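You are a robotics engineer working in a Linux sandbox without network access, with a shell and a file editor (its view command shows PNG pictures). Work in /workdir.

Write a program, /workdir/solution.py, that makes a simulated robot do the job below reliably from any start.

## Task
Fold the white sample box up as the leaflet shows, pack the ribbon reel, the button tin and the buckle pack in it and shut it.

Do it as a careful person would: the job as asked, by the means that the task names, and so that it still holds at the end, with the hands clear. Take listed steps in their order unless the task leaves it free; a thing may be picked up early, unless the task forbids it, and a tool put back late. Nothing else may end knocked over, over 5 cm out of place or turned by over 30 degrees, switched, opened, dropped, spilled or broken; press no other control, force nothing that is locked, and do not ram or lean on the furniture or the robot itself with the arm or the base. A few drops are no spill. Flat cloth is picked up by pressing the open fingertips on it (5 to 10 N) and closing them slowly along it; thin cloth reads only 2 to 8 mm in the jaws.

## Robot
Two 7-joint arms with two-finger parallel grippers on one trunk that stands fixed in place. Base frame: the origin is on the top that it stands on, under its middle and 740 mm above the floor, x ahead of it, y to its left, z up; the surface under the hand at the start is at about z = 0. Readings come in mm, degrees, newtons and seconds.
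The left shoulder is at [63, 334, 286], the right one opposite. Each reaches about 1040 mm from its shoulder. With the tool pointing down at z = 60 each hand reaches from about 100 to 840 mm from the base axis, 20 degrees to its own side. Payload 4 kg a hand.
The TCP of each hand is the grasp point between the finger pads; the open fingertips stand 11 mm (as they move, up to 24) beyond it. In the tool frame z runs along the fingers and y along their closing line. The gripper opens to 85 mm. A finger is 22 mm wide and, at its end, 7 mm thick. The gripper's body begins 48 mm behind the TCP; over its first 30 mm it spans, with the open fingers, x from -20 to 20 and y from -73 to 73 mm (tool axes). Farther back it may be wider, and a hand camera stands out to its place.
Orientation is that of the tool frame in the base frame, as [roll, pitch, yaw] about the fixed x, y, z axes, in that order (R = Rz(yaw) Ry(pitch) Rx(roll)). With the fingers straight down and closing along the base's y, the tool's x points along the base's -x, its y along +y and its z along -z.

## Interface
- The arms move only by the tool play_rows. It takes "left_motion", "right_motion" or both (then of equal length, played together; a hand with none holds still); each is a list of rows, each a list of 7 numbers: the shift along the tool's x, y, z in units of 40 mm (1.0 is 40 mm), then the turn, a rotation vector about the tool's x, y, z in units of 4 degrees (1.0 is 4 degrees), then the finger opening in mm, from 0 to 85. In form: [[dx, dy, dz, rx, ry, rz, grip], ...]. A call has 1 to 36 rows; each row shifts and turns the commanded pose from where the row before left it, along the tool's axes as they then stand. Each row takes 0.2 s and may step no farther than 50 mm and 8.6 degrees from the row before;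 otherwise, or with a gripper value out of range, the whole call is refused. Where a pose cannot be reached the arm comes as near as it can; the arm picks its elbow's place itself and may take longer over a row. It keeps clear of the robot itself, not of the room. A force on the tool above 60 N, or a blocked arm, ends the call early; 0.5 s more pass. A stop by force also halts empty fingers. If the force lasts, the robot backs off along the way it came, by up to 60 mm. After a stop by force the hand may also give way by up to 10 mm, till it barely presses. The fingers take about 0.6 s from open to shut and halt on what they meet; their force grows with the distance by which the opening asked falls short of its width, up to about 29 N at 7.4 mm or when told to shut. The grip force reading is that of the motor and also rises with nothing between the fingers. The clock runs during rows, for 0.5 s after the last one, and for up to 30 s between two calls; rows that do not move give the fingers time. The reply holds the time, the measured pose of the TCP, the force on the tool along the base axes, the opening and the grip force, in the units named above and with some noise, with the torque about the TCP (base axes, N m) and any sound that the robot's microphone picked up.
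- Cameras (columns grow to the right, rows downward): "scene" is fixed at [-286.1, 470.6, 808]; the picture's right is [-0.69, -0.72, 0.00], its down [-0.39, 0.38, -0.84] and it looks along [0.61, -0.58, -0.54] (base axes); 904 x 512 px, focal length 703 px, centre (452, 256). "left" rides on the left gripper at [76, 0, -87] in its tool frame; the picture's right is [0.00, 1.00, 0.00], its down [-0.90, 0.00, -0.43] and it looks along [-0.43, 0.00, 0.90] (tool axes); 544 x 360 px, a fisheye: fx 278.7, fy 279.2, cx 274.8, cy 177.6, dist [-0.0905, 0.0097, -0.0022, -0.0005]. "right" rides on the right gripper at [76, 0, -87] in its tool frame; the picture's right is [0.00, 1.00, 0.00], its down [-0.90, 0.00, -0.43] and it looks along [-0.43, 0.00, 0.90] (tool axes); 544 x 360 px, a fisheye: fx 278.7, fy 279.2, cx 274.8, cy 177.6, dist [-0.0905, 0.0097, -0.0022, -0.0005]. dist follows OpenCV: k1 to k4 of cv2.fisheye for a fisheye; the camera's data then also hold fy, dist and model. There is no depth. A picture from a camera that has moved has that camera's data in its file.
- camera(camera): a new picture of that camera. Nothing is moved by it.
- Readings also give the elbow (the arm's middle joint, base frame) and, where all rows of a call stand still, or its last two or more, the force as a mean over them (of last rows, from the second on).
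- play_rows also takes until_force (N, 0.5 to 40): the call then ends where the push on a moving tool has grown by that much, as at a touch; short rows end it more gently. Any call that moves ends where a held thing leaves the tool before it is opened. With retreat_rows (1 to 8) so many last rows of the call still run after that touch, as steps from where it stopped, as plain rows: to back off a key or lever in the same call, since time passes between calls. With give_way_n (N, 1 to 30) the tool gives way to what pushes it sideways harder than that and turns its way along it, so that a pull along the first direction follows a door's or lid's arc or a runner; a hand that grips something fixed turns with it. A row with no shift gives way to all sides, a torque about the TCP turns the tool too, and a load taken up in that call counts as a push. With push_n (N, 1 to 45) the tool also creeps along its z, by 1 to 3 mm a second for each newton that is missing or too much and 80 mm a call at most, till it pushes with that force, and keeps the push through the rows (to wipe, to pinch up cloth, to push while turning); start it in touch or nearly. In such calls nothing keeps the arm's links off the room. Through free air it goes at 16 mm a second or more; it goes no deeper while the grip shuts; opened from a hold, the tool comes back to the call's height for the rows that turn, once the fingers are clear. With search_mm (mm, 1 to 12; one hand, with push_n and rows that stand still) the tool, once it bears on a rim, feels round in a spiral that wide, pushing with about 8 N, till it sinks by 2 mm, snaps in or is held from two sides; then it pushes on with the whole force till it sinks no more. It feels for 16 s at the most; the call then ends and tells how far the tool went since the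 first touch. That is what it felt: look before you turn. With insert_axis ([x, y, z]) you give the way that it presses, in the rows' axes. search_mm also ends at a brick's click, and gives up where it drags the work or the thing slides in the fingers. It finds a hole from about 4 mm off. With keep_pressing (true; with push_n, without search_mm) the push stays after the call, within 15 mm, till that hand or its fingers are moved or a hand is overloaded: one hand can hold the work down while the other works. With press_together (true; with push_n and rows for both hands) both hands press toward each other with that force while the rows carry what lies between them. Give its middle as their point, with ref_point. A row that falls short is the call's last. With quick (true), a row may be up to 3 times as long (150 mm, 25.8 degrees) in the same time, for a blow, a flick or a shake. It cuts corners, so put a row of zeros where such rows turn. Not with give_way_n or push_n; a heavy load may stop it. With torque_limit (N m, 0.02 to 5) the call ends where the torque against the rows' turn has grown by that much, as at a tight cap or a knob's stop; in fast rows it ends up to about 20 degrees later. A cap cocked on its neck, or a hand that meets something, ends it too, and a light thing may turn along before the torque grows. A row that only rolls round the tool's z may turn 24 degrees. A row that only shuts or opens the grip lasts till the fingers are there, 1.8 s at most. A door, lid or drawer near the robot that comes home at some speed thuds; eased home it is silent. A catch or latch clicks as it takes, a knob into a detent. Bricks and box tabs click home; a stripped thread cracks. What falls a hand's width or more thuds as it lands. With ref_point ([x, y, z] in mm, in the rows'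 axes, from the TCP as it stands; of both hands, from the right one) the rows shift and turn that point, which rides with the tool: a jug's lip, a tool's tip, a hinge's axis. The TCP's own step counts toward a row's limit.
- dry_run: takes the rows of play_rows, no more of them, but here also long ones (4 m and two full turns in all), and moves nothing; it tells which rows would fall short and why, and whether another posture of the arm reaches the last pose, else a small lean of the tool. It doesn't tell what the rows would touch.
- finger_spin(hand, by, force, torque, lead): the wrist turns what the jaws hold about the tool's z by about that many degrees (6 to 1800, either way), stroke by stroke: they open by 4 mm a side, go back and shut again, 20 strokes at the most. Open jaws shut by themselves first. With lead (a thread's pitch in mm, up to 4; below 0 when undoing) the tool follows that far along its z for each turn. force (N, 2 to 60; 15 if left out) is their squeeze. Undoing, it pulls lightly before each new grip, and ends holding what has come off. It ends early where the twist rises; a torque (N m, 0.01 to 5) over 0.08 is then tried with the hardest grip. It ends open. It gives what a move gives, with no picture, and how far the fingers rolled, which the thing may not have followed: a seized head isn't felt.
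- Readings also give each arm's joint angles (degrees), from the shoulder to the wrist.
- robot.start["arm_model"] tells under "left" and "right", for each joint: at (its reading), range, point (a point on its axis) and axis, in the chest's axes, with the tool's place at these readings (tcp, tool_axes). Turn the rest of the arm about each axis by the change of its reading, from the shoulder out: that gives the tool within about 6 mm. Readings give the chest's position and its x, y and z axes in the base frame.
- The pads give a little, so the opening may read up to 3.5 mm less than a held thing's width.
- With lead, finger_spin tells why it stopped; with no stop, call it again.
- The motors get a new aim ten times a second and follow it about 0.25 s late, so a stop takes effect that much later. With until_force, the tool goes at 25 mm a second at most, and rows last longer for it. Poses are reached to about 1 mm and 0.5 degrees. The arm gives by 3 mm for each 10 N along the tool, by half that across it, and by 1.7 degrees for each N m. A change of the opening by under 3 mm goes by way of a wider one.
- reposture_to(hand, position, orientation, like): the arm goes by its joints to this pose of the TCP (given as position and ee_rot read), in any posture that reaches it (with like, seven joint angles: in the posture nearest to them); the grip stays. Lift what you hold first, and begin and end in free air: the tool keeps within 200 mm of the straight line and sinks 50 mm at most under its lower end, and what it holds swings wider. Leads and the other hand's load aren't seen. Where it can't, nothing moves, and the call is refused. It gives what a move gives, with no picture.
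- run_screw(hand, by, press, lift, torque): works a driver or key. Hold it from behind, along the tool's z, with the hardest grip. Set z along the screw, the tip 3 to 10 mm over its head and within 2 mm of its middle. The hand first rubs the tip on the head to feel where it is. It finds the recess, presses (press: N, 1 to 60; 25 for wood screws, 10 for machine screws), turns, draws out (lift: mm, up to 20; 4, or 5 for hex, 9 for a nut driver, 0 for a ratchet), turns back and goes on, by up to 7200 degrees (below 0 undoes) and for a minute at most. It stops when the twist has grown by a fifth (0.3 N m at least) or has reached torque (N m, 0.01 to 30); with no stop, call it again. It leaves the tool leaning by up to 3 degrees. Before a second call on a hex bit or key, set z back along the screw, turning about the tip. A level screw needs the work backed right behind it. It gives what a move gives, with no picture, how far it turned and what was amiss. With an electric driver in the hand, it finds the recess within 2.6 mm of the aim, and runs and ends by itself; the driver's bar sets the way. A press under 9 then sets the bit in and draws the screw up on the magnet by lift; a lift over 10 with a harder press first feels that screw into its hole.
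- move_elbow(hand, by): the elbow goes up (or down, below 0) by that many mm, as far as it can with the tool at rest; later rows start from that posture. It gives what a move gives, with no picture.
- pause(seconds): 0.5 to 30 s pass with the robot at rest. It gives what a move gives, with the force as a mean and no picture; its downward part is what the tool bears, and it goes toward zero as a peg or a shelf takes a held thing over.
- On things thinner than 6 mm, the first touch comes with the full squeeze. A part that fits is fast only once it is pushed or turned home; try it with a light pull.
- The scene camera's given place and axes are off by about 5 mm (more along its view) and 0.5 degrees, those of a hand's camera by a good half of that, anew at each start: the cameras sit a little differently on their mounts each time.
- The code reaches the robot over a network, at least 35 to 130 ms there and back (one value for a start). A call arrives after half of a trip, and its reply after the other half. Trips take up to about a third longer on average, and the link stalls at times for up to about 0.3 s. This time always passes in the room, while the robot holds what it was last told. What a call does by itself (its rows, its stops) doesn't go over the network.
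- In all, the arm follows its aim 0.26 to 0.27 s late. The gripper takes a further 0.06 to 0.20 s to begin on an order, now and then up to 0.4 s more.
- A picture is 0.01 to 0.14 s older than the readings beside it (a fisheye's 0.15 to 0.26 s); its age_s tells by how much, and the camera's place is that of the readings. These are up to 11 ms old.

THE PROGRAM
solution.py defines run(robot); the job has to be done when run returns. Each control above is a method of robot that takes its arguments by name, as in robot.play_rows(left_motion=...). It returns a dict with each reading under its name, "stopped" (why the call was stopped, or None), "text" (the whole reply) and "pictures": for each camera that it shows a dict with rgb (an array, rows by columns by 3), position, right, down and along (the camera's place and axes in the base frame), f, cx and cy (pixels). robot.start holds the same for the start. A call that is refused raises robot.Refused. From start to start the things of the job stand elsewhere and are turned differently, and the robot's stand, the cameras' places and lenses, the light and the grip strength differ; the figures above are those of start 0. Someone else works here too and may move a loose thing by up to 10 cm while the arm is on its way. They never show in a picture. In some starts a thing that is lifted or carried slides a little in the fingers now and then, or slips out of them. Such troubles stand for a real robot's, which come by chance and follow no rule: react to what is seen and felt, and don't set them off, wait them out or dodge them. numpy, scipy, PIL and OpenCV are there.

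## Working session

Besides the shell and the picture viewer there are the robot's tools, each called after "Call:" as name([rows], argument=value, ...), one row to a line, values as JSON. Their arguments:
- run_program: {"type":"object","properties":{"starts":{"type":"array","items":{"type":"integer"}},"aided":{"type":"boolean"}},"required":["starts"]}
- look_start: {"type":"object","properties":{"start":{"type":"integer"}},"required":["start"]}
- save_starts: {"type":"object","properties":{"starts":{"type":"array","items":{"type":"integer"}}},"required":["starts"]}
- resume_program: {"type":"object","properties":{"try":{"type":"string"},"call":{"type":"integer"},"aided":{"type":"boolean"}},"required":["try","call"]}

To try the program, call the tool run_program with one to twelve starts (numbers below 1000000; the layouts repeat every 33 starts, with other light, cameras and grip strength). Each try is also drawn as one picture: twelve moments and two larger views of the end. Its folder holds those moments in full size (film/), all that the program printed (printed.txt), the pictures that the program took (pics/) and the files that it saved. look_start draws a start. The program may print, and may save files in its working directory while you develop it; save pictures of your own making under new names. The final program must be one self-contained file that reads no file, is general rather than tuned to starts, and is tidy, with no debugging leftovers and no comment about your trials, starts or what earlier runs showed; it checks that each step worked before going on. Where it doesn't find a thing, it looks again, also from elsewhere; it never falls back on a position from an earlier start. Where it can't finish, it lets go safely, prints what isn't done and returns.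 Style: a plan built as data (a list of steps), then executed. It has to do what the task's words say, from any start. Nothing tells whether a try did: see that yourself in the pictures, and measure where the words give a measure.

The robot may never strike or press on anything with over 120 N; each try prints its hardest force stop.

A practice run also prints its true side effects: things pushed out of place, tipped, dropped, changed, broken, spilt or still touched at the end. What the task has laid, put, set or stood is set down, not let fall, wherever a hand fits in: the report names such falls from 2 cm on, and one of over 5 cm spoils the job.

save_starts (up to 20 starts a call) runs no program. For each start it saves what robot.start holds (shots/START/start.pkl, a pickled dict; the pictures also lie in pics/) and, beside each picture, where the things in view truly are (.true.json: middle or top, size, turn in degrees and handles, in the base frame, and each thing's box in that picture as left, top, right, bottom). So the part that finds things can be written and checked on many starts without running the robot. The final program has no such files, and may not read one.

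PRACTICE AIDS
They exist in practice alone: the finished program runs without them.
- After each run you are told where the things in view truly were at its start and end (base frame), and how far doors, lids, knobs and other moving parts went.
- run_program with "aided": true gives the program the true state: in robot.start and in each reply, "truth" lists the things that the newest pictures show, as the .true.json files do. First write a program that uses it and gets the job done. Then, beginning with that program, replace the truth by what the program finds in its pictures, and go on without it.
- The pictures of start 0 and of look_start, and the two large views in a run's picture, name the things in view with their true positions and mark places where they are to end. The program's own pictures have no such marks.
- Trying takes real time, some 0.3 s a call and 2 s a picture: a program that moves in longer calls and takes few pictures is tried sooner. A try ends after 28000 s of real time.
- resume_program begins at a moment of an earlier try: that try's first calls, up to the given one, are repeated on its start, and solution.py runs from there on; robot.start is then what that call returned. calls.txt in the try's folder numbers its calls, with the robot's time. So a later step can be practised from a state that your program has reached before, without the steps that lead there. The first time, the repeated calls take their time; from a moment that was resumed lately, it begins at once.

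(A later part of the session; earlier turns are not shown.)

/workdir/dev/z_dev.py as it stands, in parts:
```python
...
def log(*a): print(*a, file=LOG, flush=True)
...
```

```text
truly, at the start (base frame, mm): white sample box middle [295.0, 423.0, 2.0], turned 140.0 degrees; ribbon reel middle [529.0, 639.0, 19.0], turned -120.0 degrees; white sample box inside top [294.0, 422.0, 3.0], turned 140.0 degrees; button tin middle [602.0, 596.0, 18.0], turned -120.0 degrees; buckle pack middle [687.0, 546.0, 18.0], turned -120.0 degrees; white sample box inner wall middle [404.0, 552.0, 2.0], turned to -0.0 degrees (shut 90.0, open 0.0); white sample box wall top middle [386.0, 531.0, 2.0], turned to -0.0 degrees (shut 90.0, open 0.0); white sample box left front ear middle [461.0, 430.0, 2.0], turned to -0.0 degrees (shut 90.0, open 0.0); trimmings board middle [611.0, 591.0, 5.0], turned -120.0 degrees; white sample box front wall middle [368.0, 509.0, 2.0], turned to -0.0 degrees (shut 90.0, open 0.0); sample box leaflet middle [533.0, 175.0, 133.0], turned -138.0 degrees; white sample box left side middle [388.0, 344.0, 2.0], turned to 0.0 degrees (shut 90.0, open 0.0); white sample box right front ear middle [274.0, 588.0, 2.0], turned to -0.0 degrees (shut 90.0, open 0.0); white sample box left lid wing middle [237.0, 181.0, 2.0], turned to 0.0 degrees (shut 90.0, open 0.0); white sample box left back ear middle [316.0, 259.0, 2.0], turned to 0.0 degrees (shut 90.0, open 0.0); white sample box right side middle [202.0, 502.0, 2.0], turned to 0.0 degrees (shut 90.0, open 0.0)
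truly, at the end (base frame, mm): white sample box middle [281.0, 290.0, 2.0], turned -24.0 degrees; white sample box wall top middle [247.0, 214.0, 52.0], turned to 92.9 degrees (shut 90.0, open 0.0); white sample box front wall middle [245.0, 211.0, 27.0], turned to 89.5 degrees (shut 90.0, open 0.0); white sample box inner wall middle [248.0, 217.0, 27.0], turned to 86.3 degrees (shut 90.0, open 0.0); white sample box lid flap middle [250.0, 221.0, 25.0], turned to 85.1 degrees (shut 90.0, open 0.0); white sample box lid middle [283.0, 296.0, 49.0], turned to 94.6 degrees (shut 90.0, open 0.0); white sample box right side middle [369.0, 251.0, 27.0], turned to 90.2 degrees (shut 90.0, open 0.0); sample box leaflet middle [533.0, 175.0, 133.0], turned -138.0 degrees; white sample box left side middle [193.0, 329.0, 27.0], turned to 90.3 degrees (shut 90.0, open 0.0); white sample box back wall middle [316.0, 370.0, 27.0], turned to 87.7 degrees (shut 90.0, open 0.0)
truly, parts that move: white sample box inner wall turns from 90 (shut) to 0 (open) degrees: -0 at the start, -1.6 to 109 on the way, 86.3 at the end; white sample box wall top turns from 90 (shut) to 0 (open) degrees: -0 at the start, -0 to 97.8 on the way, 92.9 at the end; white sample box left front ear turns from 90 (shut) to 0 (open) degrees: -0 at the start, -72.9 to 144.6 on the way, 89.6 at the end; white sample box front wall turns from 90 (shut) to 0 (open) degrees: -0 at the start, -0.1 to 92 on the way, 89.5 at the end; white sample box left side turns from 90 (shut) to 0 (open) degrees: 0 at the start, 0 to 159.3 on the way, 90.3 at the end; white sample box right front ear turns from 90 (shut) to 0 (open) degrees: -0 at the start, -75.5 to 141.6 on the way, 89.6 at the end; white sample box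 left lid wing turns from 90 (shut) to 0 (open) degrees: 0 at the start, 0 to 169 on the way, 98.8 at the end; white sample box left back ear turns from 90 (shut) to 0 (open) degrees: 0 at the start, -72.9 to 156 on the way, 89.5 at the end
The box is folded, packed and shut.
calls 548 t804 cpu67 slides 2 maxerr 2.5 short 0

start 108: the program ran to its end; ended at 1120 s after 703 calls; force stops 0; side effects: none; picture: runs/090_start108/film.png
truly, at the start (base frame, mm): white sample box middle [162.0, -147.0, 2.0], turned -165.0 degrees; ribbon reel middle [256.0, 179.0, 19.0], turned 105.0 degrees; white sample box inside top [163.0, -149.0, 3.0], turned -165.0 degrees; button tin middle [174.0, 157.0, 18.0], turned 105.0 degrees; buckle pack middle [79.0, 131.0, 18.0], turned 105.0 degrees; sample box leaflet middle [522.0, -162.0, 133.0], turned -110.0 degrees; white sample box left back ear middle [310.0, -223.0, 2.0], turned to 0.0 degrees (shut 90.0, open 0.0); white sample box left side middle [280.0, -115.0, 2.0], turned to 0.0 degrees (shut 90.0, open 0.0); white sample box left lid wing middle [329.0, -332.0, 2.0], turned to 0.0 degrees (shut 90.0, open 0.0); white sample box left front ear middle [250.0, -7.0, 2.0], turned to -0.0 degrees (shut 90.0, open 0.0); teal t-shirt middle [527.0, 304.0, 36.0]; white sample box back wall middle [192.0, -256.0, 2.0], turned to -0.0 degrees (shut 90.0, open 0.0); sample basket middle [520.0, 300.0, 30.0], turned -90.0 degrees; white sample box lid middle [221.0, -359.0, 2.0], turned to 0.0 degrees (shut 90.0, open 0.0); white sample box front wall middle [133.0, -39.0, 2.0], turned to -0.0 degrees (shut 90.0, open 0.0); white sample box wall top middle [125.0, -11.0, 2.0], turned to -0.0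 degrees (shut 90.0, open 0.0)
truly, at the end (base frame, mm): sample box leaflet middle [522.0, -162.0, 133.0], turned -110.0 degrees; white sample box back wall middle [275.0, -518.0, 27.0], turned to 87.7 degrees (shut 90.0, open 0.0); white sample box lid middle [295.0, -440.0, 49.0], turned to 94.6 degrees (shut 90.0, open 0.0); white sample box wall top middle [317.0, -352.0, 53.0], turned to 88.8 degrees (shut 90.0, open 0.0); white sample box left side middle [390.0, -457.0, 27.0], turned to 90.3 degrees (shut 90.0, open 0.0); white sample box front wall middle [318.0, -349.0, 27.0], turned to 89.4 degrees (shut 90.0, open 0.0); white sample box right side middle [203.0, -409.0, 27.0], turned to 90.3 degrees (shut 90.0, open 0.0); checked neckerchief middle [542.0, -718.0, 21.0]; trimmings board middle [164.0, 154.0, 5.0], turned 105.0 degrees
truly, parts that move: white sample box left back ear turns from 90 (shut) to 0 (open) degrees: 0 at the start, -76.4 to 156.7 on the way, 89.5 at the end; white sample box left side turns from 90 (shut) to 0 (open) degrees: 0 at the start, 0 to 160.4 on the way, 90.3 at the end; white sample box left lid wing turns from 90 (shut) to 0 (open) degrees: 0 at the start, 0 to 169.5 on the way, 98.7 at the end; white sample box left front ear turns from 90 (shut) to 0 (open) degrees: -0 at the start, -76.5 to 144.1 on the way, 89.6 at the end; white sample box back wall turns from 90 (shut) to 0 (open) degrees: -0 at the start, -0.6 to 90.5 on the way, 87.7 at the end; white sample box lid turns from 90 (shut) to 0 (open) degrees: 0 at the start, -0.6 to 94.6 on the way, 94.6 at the end; white sample box front wall turns from 90 (shut) to 0 (open) degrees: -0 at the start, -0.1 to 91.3 on the way, 89.4 at the end; white sample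 box wall top turns from 90 (shut) to 0 (open) degrees: -0 at the start, -0 to 97.6 on the way, 88.8 at the end
The box is folded, packed and shut.
calls 703 t1119 cpu125 slides 4 maxerr 33.5 short 2; 530:rrpa:the right hand was stopped on its way; 650:lidsh:the box is not to be seen as it should b

start 109: the program ran to its end; ended at 951 s after 646 calls; force stops 0; side effects: none; picture: runs/090_start109/film.png
truly, at the start (base frame, mm): white sample box middle [124.0, 124.0, 2.0], turned 118.0 degrees; ribbon reel middle [327.0, 296.0, 19.0], turned 23.0 degrees; white sample box inside top [122.0, 124.0, 3.0], turned 118.0 degrees; button tin middle [294.0, 375.0, 18.0], turned 23.0 degrees; buckle pack middle [255.0, 465.0, 18.0], turned 23.0 degrees; sample box leaflet middle [380.0, -97.0, 133.0], turned -147.0 degrees; white sample box left front ear middle [280.0, 69.0, 2.0], turned to -0.0 degrees (shut 90.0, open 0.0); trimmings board middle [290.0, 384.0, 5.0], turned 23.0 degrees; white sample box left side middle [181.0, 16.0, 2.0], turned to 0.0 degrees (shut 90.0, open 0.0); white sample box inner wall middle [274.0, 204.0, 2.0], turned to -0.0 degrees (shut 90.0, open 0.0); white sample box wall top middle [248.0, 190.0, 2.0], turned to -0.0 degrees (shut 90.0, open 0.0); white sample box front wall middle [223.0, 177.0, 2.0], turned to -0.0 degrees (shut 90.0, open 0.0); teal t-shirt middle [659.0, 195.0, 36.0]; white sample box left back ear middle [82.0, -36.0, 2.0], turned to 0.0 degrees (shut 90.0, open 0.0); sample basket middle [651.0, 198.0, 30.0], turned -135.0 degrees
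truly, at the end (base frame, mm): white sample box wall top middle [59.0, -155.0, 52.0], turned to 92.3 degrees (shut 90.0, open 0.0); white sample box front wall middle [62.0, -155.0, 27.0], turned to 89.5 degrees (shut 90.0, open 0.0); white sample box inner wall middle [55.0, -155.0, 27.0], turned to 86.9 degrees (shut 90.0, open 0.0); white sample box lid flap middle [51.0, -156.0, 25.0], turned to 85.1 degrees (shut 90.0, open 0.0); white sample box right side middle [-32.0, -66.0, 27.0], turned to 90.1 degrees (shut 90.0, open 0.0); white sample box right lid wing middle [-36.0, -74.0, 29.0], turned to 98.7 degrees (shut 90.0, open 0.0); white sample box lid middle [-31.0, -163.0, 49.0], turned to 94.6 degrees (shut 90.0, open 0.0); sample box leaflet middle [380.0, -97.0, 133.0], turned -147.0 degrees; white sample box back wall middle [-111.0, -169.0, 27.0], turned to 87.7 degrees (shut 90.0, open 0.0); white sample box left side middle [-16.0, -258.0, 27.0], turned to 90.0 degrees (shut 90.0, open 0.0)
truly, parts that move: white sample box left front ear turns from 90 (shut) to 0 (open) degrees: -0 at the start, -75.2 to 146.1 on the way, 89.6 at the end; white sample box left side turns from 90 (shut) to 0 (open) degrees: 0 at the start, 0 to 160 on the way, 90 at the end; white sample box inner wall turns from 90 (shut) to 0 (open) degrees: -0 at the start, -0 to 109.2 on the way, 86.9 at the end; white sample box wall top turns from 90 (shut) to 0 (open) degrees: -0 at the start, -0 to 97.3 on the way, 92.3 at the end; white sample box front wall turns from 90 (shut) to 0 (open) degrees: -0 at the start, -0 to 90.9 on the way, 89.5 at the end; white sample box left back ear turns from 90 (shut) to 0 (open) degrees: 0 at the start, -75.2 to 156.4 on the way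, 89.5 at the end; white sample box back wall turns from 90 (shut) to 0 (open) degrees: -0 at the start, -0.8 to 90.6 on the way, 87.7 at the end; white sample box right front ear turns from 90 (shut) to 0 (open) degrees: -0 at the start, -71 to 143.7 on the way, 89.6 at the end
The box is folded, packed and shut.
calls 646 t951 cpu96 slides 4 maxerr 2.4 short 0

start 113: the program ran to its end; ended at 1199 s after 760 calls; force stops 1, the hardest at 60 N; side effects: none; picture: runs/090_start113/film.png
truly, at the start (base frame, mm): white sample box middle [40.0, -162.0, 2.0], turned 5.0 degrees; ribbon reel middle [202.0, -506.0, 19.0], turned 158.0 degrees; white sample box inside top [40.0, -161.0, 3.0], turned 5.0 degrees; button tin middle [170.0, -585.0, 18.0], turned 158.0 degrees; buckle pack middle [133.0, -676.0, 18.0], turned 158.0 degrees; trimmings board middle [166.0, -594.0, 5.0], turned 158.0 degrees; teal t-shirt middle [-278.0, -654.0, 36.0]; sample basket middle [-270.0, -650.0, 30.0], turned 90.0 degrees
truly, at the end (base frame, mm): white sample box wall top middle [-189.0, 131.0, 52.0], turned to 91.3 degrees (shut 90.0, open 0.0); white sample box front wall middle [-193.0, 131.0, 27.0], turned to 89.4 degrees (shut 90.0, open 0.0); white sample box lid flap middle [-181.0, 132.0, 25.0], turned to 85.1 degrees (shut 90.0, open 0.0); white sample box lid middle [-99.0, 139.0, 49.0], turned to 94.6 degrees (shut 90.0, open 0.0); white sample box right side middle [-98.0, 42.0, 27.0], turned to 90.0 degrees (shut 90.0, open 0.0); white sample box left side middle [-115.0, 234.0, 27.0], turned to 90.1 degrees (shut 90.0, open 0.0); white sample box back wall middle [-19.0, 146.0, 27.0], turned to 87.7 degrees (shut 90.0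, open 0.0); checked neckerchief middle [-292.0, 369.0, 21.0]
truly, parts that move: white sample box right side turns from 90 (shut) to 0 (open) degrees: 0 at the start, 0 to 159.9 on the way, 90 at the end; white sample box back wall turns from 90 (shut) to 0 (open) degrees: -0 at the start, -0.8 to 90.5 on the way, 87.7 at the end; white sample box front wall turns from 90 (shut) to 0 (open) degrees: -0 at the start, -0 to 91.1 on the way, 89.4 at the end; white sample box right back ear turns from 90 (shut) to 0 (open) degrees: 0 at the start, -75.1 to 155.9 on the way, 89.5 at the end; white sample box right front ear turns from 90 (shut) to 0 (open) degrees: -0 at the start, -75.1 to 147.4 on the way, 89.6 at the end; white sample box wall top turns from 90 (shut) to 0 (open) degrees: -0 at the start, -0 to 97.1 on the way, 91.3 at the end; white sample box left side turns from 90 (shut) to 0 (open) degrees: 0 at the start, 0 to 160.1 on the way, 90.1 at the end; white sample box inner wall turns from 90 (shut) to 0 (open) degrees: -0 at the start, -0 to 109.8 on the way, 87.9 at the end
The box is folded, packed and shut.
calls 760 t1199 cpu179 slides 6 maxerr 114.6 short 0; 567:backsw:the right hand would fall short; 708:lidsh:the right hand was stopped on its way

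start 116: the program ran to its end; ended at 782 s after 540 calls; force stops 0; side effects: none; picture: runs/090_start116/film.png
truly, at the start (base frame, mm): white sample box middle [267.0, -305.0, 2.0], turned 11.0 degrees; ribbon reel middle [283.0, -792.0, 19.0], turned 32.0 degrees; white sample box inside top [266.0, -304.0, 3.0], turned 11.0 degrees; button tin middle [238.0, -720.0, 18.0], turned 32.0 degrees; buckle pack middle [186.0, -637.0, 18.0], turned 32.0 degrees; trimmings board middle [232.0, -712.0, 5.0], turned 32.0 degrees; teal t-shirt middle [-128.0, -804.0, 36.0]; sample basket middle [-120.0, -800.0, 30.0], turned 90.0 degrees; white sample box right lid wing middle [335.0, -66.0, 2.0], turned to 0.0 degrees (shut 90.0, open 0.0); white sample box right back ear middle [366.0, -173.0, 2.0], turned to 0.0 degrees (shut 90.0, open 0.0); white sample box left front ear middle [168.0, -439.0, 2.0], turned to -0.0 degrees (shut 90.0, open 0.0)
truly, at the end (base frame, mm): white sample box middle [343.0, 124.0, 2.0], turned 12.0 degrees; white sample box wall top middle [360.0, 42.0, 52.0], turned to 91.9 degrees (shut 90.0, open 0.0); white sample box front wall middle [361.0, 39.0, 27.0], turned to 89.5 degrees (shut 90.0, open 0.0); white sample box inner wall middle [359.0, 46.0, 27.0], turned to 87.3 degrees (shut 90.0, open 0.0); white sample box lid flap middle [359.0, 50.0, 25.0], turned to 85.1 degrees (shut 90.0, open 0.0); white sample box lid middle [341.0, 130.0, 49.0], turned to 94.6 degrees (shut 90.0, open 0.0); white sample box left side middle [248.0, 103.0, 27.0], turned to 90.4 degrees (shut 90.0, open 0.0); white sample box right lid wing middle [429.0, 147.0, 29.0], turned to 97.7 degrees (shut 90.0, open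 0.0); white sample box right side middle [437.0, 144.0, 27.0], turned to 90.2 degrees (shut 90.0, open 0.0); white sample box back wall middle [324.0, 209.0, 27.0], turned to 87.7 degrees (shut 90.0, open 0.0)
truly, parts that move: white sample box right lid wing turns from 90 (shut) to 0 (open) degrees: 0 at the start, 0 to 168.3 on the way, 97.7 at the end; white sample box right back ear turns from 90 (shut) to 0 (open) degrees: 0 at the start, -73 to 156.9 on the way, 89.5 at the end; white sample box left front ear turns from 90 (shut) to 0 (open) degrees: -0 at the start, -76.6 to 148 on the way, 89.6 at the end; white sample box lid flap turns from 90 (shut) to 0 (open) degrees: 0 at the start, 0 to 116.2 on the way, 85.1 at the end; white sample box lid turns from 90 (shut) to 0 (open) degrees: 0 at the start, -0.5 to 94.6 on the way, 94.6 at the end; white sample box back wall turns from 90 (shut) to 0 (open) degrees: -0 at the start, -0.6 to 90.5 on the way, 87.7 at the end; white sample box left lid wing turns from 90 (shut) to 0 (open) degrees: 0 at the start, 0 to 169.2 on the way, 98.3 at the end; white sample box right side turns from 90 (shut) to 0 (open) degrees: 0 at the start, 0 to 159.3 on the way, 90.2 at the end
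The box is folded, packed and shut.
calls 540 t782 cpu162 slides 2 maxerr 3.9 short 0

start 121: the program ran to its end; ended at 969 s after 630 calls; force stops 0; side effects: none; picture: runs/090_start121/film.png
truly, at the start (base frame, mm): white sample box middle [120.0, 161.0, 2.0], turned 176.0 degrees; ribbon reel middle [213.0, 630.0, 19.0], turned -165.0 degrees; white sample box inside top [120.0, 159.0, 3.0], turned 176.0 degrees; button tin middle [235.0, 547.0, 18.0], turned -165.0 degrees; buckle pack middle [261.0, 453.0, 18.0], turned -165.0 degrees; teal t-shirt middle [528.0, 604.0, 36.0]; sample box leaflet middle [502.0, 124.0, 133.0], turned -110.0 degrees; sample basket middle [520.0, 600.0, 30.0], turned -90.0 degrees; white sample box left back ear middle [235.0, 42.0, 2.0], turned to 0.0 degrees (shut 90.0, open 0.0); trimmings board middle [238.0, 538.0, 5.0], turned -165.0 degrees; white sample box left lid wing middle [218.0, -68.0, 2.0], turned to 0.0 degrees (shut 90.0, open 0.0); white sample box left side middle [242.0, 154.0, 2.0], turned to 0.0 degrees (shut 90.0, open 0.0); white sample box back wall middle [113.0, 49.0, 2.0], turned to -0.0 degrees (shut 90.0, open 0.0); white sample box left front ear middle [249.0, 266.0, 2.0], turned to -0.0 degrees (shut 90.0, open 0.0); white sample box lid middle [107.0, -58.0, 2.0], turned to 0.0 degrees (shut 90.0, open 0.0); white sample box lid flap middle [100.0, -160.0, 2.0], turned to 0.0 degrees (shut 90.0, open 0.0)
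truly, at the end (base frame, mm): white sample box middle [442.0, -201.0, 2.0], turned 73.0 degrees; white sample box back wall middle [358.0, -177.0, 27.0], turned to 87.7 degrees (shut 90.0, open 0.0); white sample box lid middle [435.0, -199.0, 49.0], turned to 94.6 degrees (shut 90.0, open 0.0); white sample box right side middle [470.0, -109.0, 27.0], turned to 89.8 degrees (shut 90.0, open 0.0); white sample box wall top middle [522.0, -225.0, 52.0], turned to 91.9 degrees (shut 90.0, open 0.0); sample box leaflet middle [502.0, 124.0, 133.0], turned -110.0 degrees; white sample box left lid wing middle [412.0, -286.0, 29.0], turned to 97.6 degrees (shut 90.0, open 0.0); white sample box left side middle [415.0, -294.0, 27.0], turned to 89.8 degrees (shut 90.0, open 0.0); white sample box front wall middle [525.0, -226.0, 27.0], turned to 89.4 degrees (shut 90.0, open 0.0); white sample box inner wall middle [519.0, -224.0, 27.0], turned to 87.3 degrees (shut 90.0, open 0.0); checked neckerchief middle [542.0, -419.0, 21.0]; white sample box lid flap middle [514.0, -223.0, 25.0], turned to 85.1 degrees (shut 90.0, open 0.0)
truly, parts that move: white sample box left back ear turns from 90 (shut) to 0 (open) degrees: 0 at the start, -75.5 to 155.4 on the way, 89.5 at the end; white sample box left lid wing turns from 90 (shut) to 0 (open) degrees: 0 at the start, 0 to 168.5 on the way, 97.6 at the end; white sample box left side turns from 90 (shut) to 0 (open) degrees: 0 at the start, 0 to 160.1 on the way, 89.8 at the end; white sample box back wall turns from 90 (shut) to 0 (open) degrees: -0 at the start, -0.3 to 90.6 on the way, 87.7 at the end; white sample box left front ear turns from 90 (shut) to 0 (open) degrees: -0 at the start, -75.5 to 147.3 on the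 way, 89.6 at the end; white sample box lid turns from 90 (shut) to 0 (open) degrees: 0 at the start, -1.6 to 94.6 on the way, 94.6 at the end; white sample box lid flap turns from 90 (shut) to 0 (open) degrees: 0 at the start, -0.1 to 112.1 on the way, 85.1 at the end; white sample box front wall turns from 90 (shut) to 0 (open) degrees: -0 at the start, -0.1 to 91.1 on the way, 89.4 at the end
The box is folded, packed and shut.
calls 630 t969 cpu113 slides 3 maxerr 4.1 short 0

start 128: the program ran to its end; ended at 739 s after 511 calls; force stops 0; side effects: none; picture: runs/090_start128/film.png
truly, at the start (base frame, mm): white sample box middle [521.0, -331.0, 2.0], turned 11.0 degrees; ribbon reel middle [684.0, -570.0, 19.0], turned -46.0 degrees; white sample box inside top [521.0, -329.0, 3.0], turned 11.0 degrees; button tin middle [745.0, -510.0, 18.0], turned -46.0 degrees; buckle pack middle [815.0, -442.0, 18.0], turned -46.0 degrees; sample box leaflet middle [279.0, -523.0, 133.0], turned 118.0 degrees; white sample box left front ear middle [423.0, -465.0, 2.0], turned to -0.0 degrees (shut 90.0, open 0.0); white sample box inner wall middle [554.0, -497.0, 2.0], turned to -0.0 degrees (shut 90.0, open 0.0); white sample box wall top middle [548.0, -469.0, 2.0], turned to -0.0 degrees (shut 90.0, open 0.0); white sample box left lid wing middle [368.0, -134.0, 2.0], turned to 0.0 degrees (shut 90.0, open 0.0); white sample box front wall middle [543.0, -441.0, 2.0], turned to -0.0 degrees (shut 90.0, open 0.0); white sample box lid flap middle [459.0, -15.0, 2.0], turned to 0.0 degrees (shut 90.0, open 0.0); white sample box left side middle [401.0, -354.0, 2.0], turned to 0.0 degrees (shut 90.0, open 0.0); white sample box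 lid middle [479.0, -115.0, 2.0], turned to -0.0 degrees (shut 90.0, open 0.0); white sample box left back ear middle [380.0, -245.0, 2.0], turned to 0.0 degrees (shut 90.0, open 0.0); white sample box back wall middle [499.0, -220.0, 2.0], turned to -0.0 degrees (shut 90.0, open 0.0)
truly, at the end (base frame, mm): white sample box back wall middle [462.0, -265.0, 27.0], turned to 87.7 degrees (shut 90.0, open 0.0); white sample box lid middle [418.0, -198.0, 49.0], turned to 94.6 degrees (shut 90.0, open 0.0); white sample box left side middle [495.0, -139.0, 27.0], turned to 90.2 degrees (shut 90.0, open 0.0); white sample box right side middle [333.0, -244.0, 27.0], turned to 90.3 degrees (shut 90.0, open 0.0); white sample box wall top middle [369.0, -121.0, 52.0], turned to 93.2 degrees (shut 90.0, open 0.0); sample box leaflet middle [279.0, -523.0, 133.0], turned 118.0 degrees; white sample box lid flap middle [374.0, -128.0, 25.0], turned to 85.1 degrees (shut 90.0, open 0.0); white sample box inner wall middle [371.0, -125.0, 27.0], turned to 86.0 degrees (shut 90.0, open 0.0); white sample box front wall middle [367.0, -119.0, 27.0], turned to 89.5 degrees (shut 90.0, open 0.0); trimmings board middle [752.0, -503.0, 5.0], turned -46.0 degrees
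truly, parts that move: white sample box left front ear turns from 90 (shut) to 0 (open) degrees: -0 at the start, -73.3 to 142.1 on the way, 89.6 at the end; white sample box inner wall turns from 90 (shut) to 0 (open) degrees: -0 at the start, -1.6 to 110.7 on the way, 86 at the end; white sample box wall top turns from 90 (shut) to 0 (open) degrees: -0 at the start, -0 to 97.7 on the way, 93.2 at the end; white sample box left lid wing turns from 90 (shut) to 0 (open) degrees: 0 at the start, 0 to 168.3 on the way, 97.6 at the end; white sample box front wall turns from 90 (shut) to 0 (open) degrees: -0 at the start, -0 to 91.4 on the way, 89.5 at the end; white sample box lid flap turns from 90 (shut) to 0 (open) degrees: 0 at the start, 0 to 113.7 on the way, 85.1 at the end; white sample box left side turns from 90 (shut) to 0 (open) degrees: 0 at the start, 0 to 159.4 on the way, 90.2 at the end; white sample box lid turns from 90 (shut) to 0 (open) degrees: -0 at the start, -1.9 to 94.6 on the way, 94.6 at the end
The box is folded, packed and shut.
calls 511 t739 cpu131 slides 1 maxerr 2.6 short 0

start 130: the program ran to its end; ended at 1053 s after 688 calls; force stops 0; side effects: none; picture: runs/090_start130/film.png
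truly, at the start (base frame, mm): white sample box middle [111.0, 131.0, 2.0], turned 128.0 degrees; ribbon reel middle [461.0, 431.0, 19.0], turned 110.0 degrees; white sample box inside top [110.0, 130.0, 3.0], turned 128.0 degrees; button tin middle [381.0, 402.0, 18.0], turned 110.0 degrees; buckle pack middle [289.0, 368.0, 18.0], turned 110.0 degrees; sample box leaflet middle [339.0, -110.0, 133.0], turned -130.0 degrees; white sample box left front ear middle [275.0, 105.0, 2.0], turned to -0.0 degrees (shut 90.0, open 0.0); white sample box left side middle [187.0, 35.0, 2.0], turned to 0.0 degrees (shut 90.0, open 0.0); white sample box inner wall middle [244.0, 236.0, 2.0], turned to -0.0 degrees (shut 90.0, open 0.0); white sample box wall top middle [222.0, 219.0, 2.0], turned to -0.0 degrees (shut 90.0, open 0.0); white sample box front wall middle [199.0, 201.0, 2.0], turned to -0.0 degrees (shut 90.0, open 0.0); trimmings board middle [372.0, 398.0, 5.0], turned 110.0 degrees; white sample box left back ear middle [99.0, -34.0, 2.0], turned to 0.0 degrees (shut 90.0, open 0.0); teal t-shirt middle [659.0, 195.0, 36.0]; sample basket middle [651.0, 198.0, 30.0], turned -135.0 degrees
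truly, at the end (base frame, mm): white sample box middle [-24.0, -161.0, 2.0], turned 73.0 degrees; white sample box back wall middle [-108.0, -135.0, 27.0], turned to 87.7 degrees (shut 90.0, open 0.0); white sample box lid middle [-31.0, -159.0, 49.0], turned to 94.6 degrees (shut 90.0, open 0.0); white sample box right side middle [4.0, -69.0, 27.0], turned to 90.0 degrees (shut 90.0, open 0.0); white sample box left side middle [-53.0, -253.0, 27.0], turned to 90.3 degrees (shut 90.0, open 0.0); white sample box wall top middle [56.0, -186.0, 52.0], turned to 91.6 degrees (shut 90.0, open 0.0); sample box leaflet middle [339.0, -110.0, 133.0], turned -130.0 degrees; white sample box inner wall middle [52.0, -185.0, 27.0], turned to 87.6 degrees (shut 90.0, open 0.0); white sample box front wall middle [59.0, -187.0, 27.0], turned to 89.4 degrees (shut 90.0, open 0.0); white sample box lid flap middle [48.0, -183.0, 25.0], turned to 85.1 degrees (shut 90.0, open 0.0)
truly, parts that move: white sample box left front ear turns from 90 (shut) to 0 (open) degrees: -0 at the start, -72.2 to 147.6 on the way, 89.6 at the end; white sample box left side turns from 90 (shut) to 0 (open) degrees: 0 at the start, 0 to 159 on the way, 90.3 at the end; white sample box inner wall turns from 90 (shut) to 0 (open) degrees: -0 at the start, -0 to 109.8 on the way, 87.6 at the end; white sample box wall top turns from 90 (shut) to 0 (open) degrees: -0 at the start, -0 to 97.7 on the way, 91.6 at the end; white sample box front wall turns from 90 (shut) to 0 (open) degrees: -0 at the start, -0 to 91.3 on the way, 89.4 at the end; white sample box left back ear turns from 90 (shut) to 0 (open) degrees: 0 at the start, -72.2 to 155.3 on the way, 89.5 at the end; white sample box back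 wall turns from 90 (shut) to 0 (open) degrees: -0 at the start, -1 to 90.5 on the way, 87.7 at the end; white sample box right side turns from 90 (shut) to 0 (open) degrees: 0 at the start, 0 to 158.8 on the way, 90 at the end
The box is folded, packed and shut.
calls 688 t1053 cpu127 slides 3 maxerr 3.8 short 0; 638:lidsh:the flap does not go in

start 131: the program ran to its end; ended at 950 s after 633 calls; force stops 0; side effects: none; picture: runs/090_start131/film.png
truly, at the start (base frame, mm): white sample box middle [577.0, -276.0, 2.0], turned 34.0 degrees; ribbon reel middle [805.0, -451.0, 19.0], turned 130.0 degrees; white sample box inside top [576.0, -274.0, 3.0], turned 34.0 degrees; button tin middle [740.0, -506.0, 18.0], turned 130.0 degrees; buckle pack middle [666.0, -570.0, 18.0], turned 130.0 degrees; sample box leaflet middle [315.0, -514.0, 133.0], turned 146.0 degrees; white sample box left front ear middle [537.0, -437.0, 2.0], turned to -0.0 degrees (shut 90.0, open 0.0); white sample box right lid wing middle [547.0, -29.0, 2.0], turned to 0.0 degrees (shut 90.0, open 0.0); white sample box lid middle [455.0, -93.0, 2.0], turned to -0.0 degrees (shut 90.0, open 0.0); white sample box right back ear middle [617.0, -115.0, 2.0], turned to 0.0 degrees (shut 90.0, open 0.0); white sample box left side middle [475.0, -343.0, 2.0], turned to 0.0 degrees (shut 90.0, open 0.0); white sample box back wall middle [515.0, -182.0, 2.0], turned to -0.0 degrees (shut 90.0, open 0.0); white sample box lid flap middle [399.0, -8.0, 2.0], turned to 0.0 degrees (shut 90.0, open 0.0); white sample box inner wall middle [670.0, -417.0, 2.0], turned to -0.0 degrees (shut 90.0, open 0.0); white sample box wall top middle [654.0, -394.0, 2.0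], turned to -0.0 degrees (shut 90.0, open 0.0); white sample box front wall middle [638.0, -370.0, 2.0], turned to -0.0 degrees (shut 90.0, open 0.0)
truly, at the end (base frame, mm): white sample box middle [418.0, -135.0, 2.0], turned -141.0 degrees; white sample box wall top middle [366.0, -70.0, 52.0], turned to 91.6 degrees (shut 90.0, open 0.0); white sample box front wall middle [364.0, -68.0, 27.0], turned to 89.4 degrees (shut 90.0, open 0.0); white sample box inner wall middle [368.0, -73.0, 27.0], turned to 87.6 degrees (shut 90.0, open 0.0); white sample box lid flap middle [371.0, -77.0, 25.0], turned to 85.1 degrees (shut 90.0, open 0.0); white sample box back wall middle [473.0, -204.0, 27.0], turned to 87.7 degrees (shut 90.0, open 0.0); white sample box left side middle [493.0, -75.0, 27.0], turned to 90.0 degrees (shut 90.0, open 0.0); white sample box left lid wing middle [491.0, -83.0, 29.0], turned to 97.5 degrees (shut 90.0, open 0.0); white sample box lid middle [422.0, -141.0, 49.0], turned to 94.6 degrees (shut 90.0, open 0.0); white sample box right lid wing middle [351.0, -195.0, 29.0], turned to 97.4 degrees (shut 90.0, open 0.0); white sample box right side middle [343.0, -196.0, 27.0], turned to 90.0 degrees (shut 90.0, open 0.0); trimmings board middle [733.0, -513.0, 5.0], turned 130.0 degrees; sample box leaflet middle [315.0, -514.0, 133.0], turned 146.0 degrees
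truly, parts that move: white sample box left front ear turns from 90 (shut) to 0 (open) degrees: -0 at the start, -74.3 to 144.3 on the way, 89.6 at the end; white sample box right lid wing turns from 90 (shut) to 0 (open) degrees: 0 at the start, 0 to 167.6 on the way, 97.4 at the end; white sample box lid turns from 90 (shut) to 0 (open) degrees: -0 at the start, -1.9 to 94.6 on the way, 94.6 at the end; white sample box right back ear turns from 90 (shut) to 0 (open) degrees: 0 at the start, -74.3 to 157.2 on the way, 89.5 at the end; white sample box left side turns from 90 (shut) to 0 (open) degrees: 0 at the start, 0 to 159.7 on the way, 90 at the end; white sample box back wall turns from 90 (shut) to 0 (open) degrees: -0 at the start, -0.2 to 90.5 on the way, 87.7 at the end; white sample box lid flap turns from 90 (shut) to 0 (open) degrees: 0 at the start, 0 to 120.4 on the way, 85.1 at the end; white sample box inner wall turns from 90 (shut) to 0 (open) degrees: -0 at the start, -1.6 to 109.9 on the way, 87.6 at the end
The box is folded, packed and shut.
calls 633 t950 cpu158 slides 1 maxerr 3.4 short 0; 250:frontlo:the tabs have not clicked in; 299:frontlo:the tabs have not clicked in; 522:btpa:moved
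```

```bash
cd /workdir; rm -rf dev_bak_2310; cp -r dev dev_bak_2310; cat > tmp/ctx.sh <<'EOF'
#!/bin/bash
# ctx.sh run pattern before after [nth]
n=$(grep -nE "$2" /workdir/runs/$1/log.txt | sed -n "${5:-1}p" | cut -d: -f1)
sed -n "$((n-$3)),$((n+$4))p" /workdir/runs/$1/log.txt | sed -E 's/<work_through//; s/\[ +/[/g; s/ +/ /g; s/ t[0-9]+\]/]/; s/\. / /g; s/\.\]/]/g; s/ sd\[[^]]*\]//; s/ E[0-9]+\/[0-9]+//; s/stopped in row/row/' | cut -c1-${W:-200}; echo
EOF
chmod +x tmp/ctx.sh; tmp/ctx.sh 090_start113 'stopped on its way' 22 14; python3 tmp/cs3.py 090 | cut -c1-130
```

```text
 find buckle pack@691 [45.9 169.4 0 ] score 0.89 true [47.0, 169.0, 12.0] yaw 0.0 tilt 0
== shut: lid at call 691, box [4.3 161.9 -82.1]
 [692] travel<park R[132.4 105.3 300 ] F[0 0.2 -0.6] g52 | 
 [693] travel<go L[0.2 -107.2 176.1] F[0.6 -0.3 0.2] g0 | 
 [694] raise_elbow<travel | 
 fit@697 share 0.59 n287 moved[1.1 1.4 0.1] ERR[0.4 1.3 0 ] 
 search moved [1.8 -0.4 0.5]
 fit@697 share 0.63 n303 moved[2.5 1.6 -0.2] ERR[3.6 1.1 0.2] 
 search moved [3 1 0.7]
 fit@697 share 0.63 n303 moved[1.2 0.6 -0.5] ERR[3.5 1.5 0.1] 
 [698] move<come_down L[-0.4 -107.1 114.2] F[1.2 0.2 0.5] g0 | 
 [699] move<reach L[-0.1 -90.4 91.9] F[0.7 -0.9 0.3] g0 | 
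 [700] touch<come_down L[0.1 -91.4 79.4] F[-0.6 0.2 0.3] g0 touch | 
 [701] stay<hold L[0.2 -91.3 79.1] F[-1.1 0.2 17.9] g0 H20 | 
 [702] travel<go R[0.4 326.5 234.1] F[-0.3 -0.5 0.5] g0 H20 | 
 fit@705 share 0.65 n192 moved[-0.9 2.4 -0 ] ERR[2.7 3.5 0.2] 
 search moved [-1.8 1 -0.3]
 fit@705 share 0.65 n192 moved[0.9 1.6 0.2] ERR[2.7 3.7 0.1] 
 search moved [-3.2 1.8 -0.3]
 fit@705 share 0.64 n192 moved[2.4 1.1 0.3] ERR[2.7 3.9 0.1] 
 [707] move<begin R[-0.8 326.1 174.1] F[-0.4 -0.7 0.7] g0 H20 | 
 [708] move<shut R[-2.1 162.3 56 ] F[-0.3 -4 -3 ] g0 H-1 STOP row 28 (left hand): the force on the tool passed its limit at 60 N (the readings are from after the | back=10 rbe=88 lid=26 box[-97 142 -8
!! shut: Trouble the right hand was stopped on its way
 [709] release<start_afresh R[-1.7 165.9 111.8] F[0.2 -0.5 -0.3] g0 H-1 | back=13
 [710] let_go<release L[4.1 -96.6 118.2] F[0.1 0.2 0.6] g0 | 
 [711] let_go<release L[2.7 -114.9 120.2] F[0.3 -0.1 0 ] g0 | 
 [712] travel<park L[-43.3 -201.3 391.2] F[0.2 -0.4 0.1] g0 J[120 -2 -28 93 -1 89 47] | 
 [714] travel<park R[136.5 98.9 301.3] F[-0.1 -0.8 0.6] g0 | back=16 box[-104 138 -85]
 likeliest {'back': 56, 'lid': 24} true {'back': 16, 'lid': 27}
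 fit@716 share 0.19 n256 moved[-0.5 0.2 0.7] ERR[111.2 27.7 3.8] back:57/16
 search moved [-10.6 -10.1 -0 ]
 likeliest {'back': 40, 'lid': 40} true {'back': 16, 'lid': 27}
 fit@716 share 0.15 n276 moved[0.8 -0.1 0.3] ERR[101.8 17.3 3.4] back:41/16 lid:41/27
 search moved [-109 -24 -1]
 likeliest {'back': 32, 'lid': 8} true {'back': 16, 'lid': 27}
 fit@716 share 0.35 n280 moved[-2.1 1.2 0.8] ERR[0.6 4.6 2.9] back:31/16 lid:8/27
 likeliest {'back': 56, 'lid': 24} true {'back': 16, 'lid': 27}
```

```bash
cd /workdir; ls; ls dev; wc dev/a_core.py dev/d_sight.py dev/b_ways.py dev/e_plan.py dev/f_job.py; cat dev/mk.sh
```

```text
dev
dev_bak_0810
dev_bak_1400
dev_bak_1630
dev_bak_1710
dev_bak_1830
dev_bak_1950
dev_bak_2100
dev_bak_2310
dev_old
pics
runs
shots
solution.py
start0
tmp
a_core.py
arms.pkl
b_ways.py
c_job.py
d_sight.py
e1.py
e2.py
e3.py
e4.py
e_plan.py
ed.py
f_job.py
kin.py
last.sh
layouts.py
lg.sh
lib0.py
lib1.py
mk.sh
off.py
seg.sh
stages.py
states.py
u_curl.py
u_drag.py
u_lock.py
u_wings.py
vis.py
x1.py
x2.py
x3.py
x4.py
x5.py
x6.py
x7.py
x8.py
y1.py
y2.py
y3.py
y4.py
y5.py
y6.py
y7.py
y8.py
y9.py
z_dev.py
   580   3212  25219 dev/a_core.py
   380   2597  21186 dev/d_sight.py
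   236   1992  12929 dev/b_ways.py
   258   1854  13838 dev/e_plan.py
   659   3437  31103 dev/f_job.py
  2113  13092 104275 total
#!/bin/bash
# usage: mk.sh final | mk.sh [extra.py] [run_suffix@call ...]
cd /workdir
cat dev/a_core.py dev/d_sight.py dev/b_ways.py dev/e_plan.py dev/f_job.py > solution.py
if [ "$1" != final ]; then { cat dev/z_dev.py; echo; python3 dev/states.py "$@"; } >> solution.py; fi
python3 -c "import ast;ast.parse(open('solution.py').read())" && (python3 -m pyflakes solution.py 2>/dev/null | head); wc -c solution.py
```

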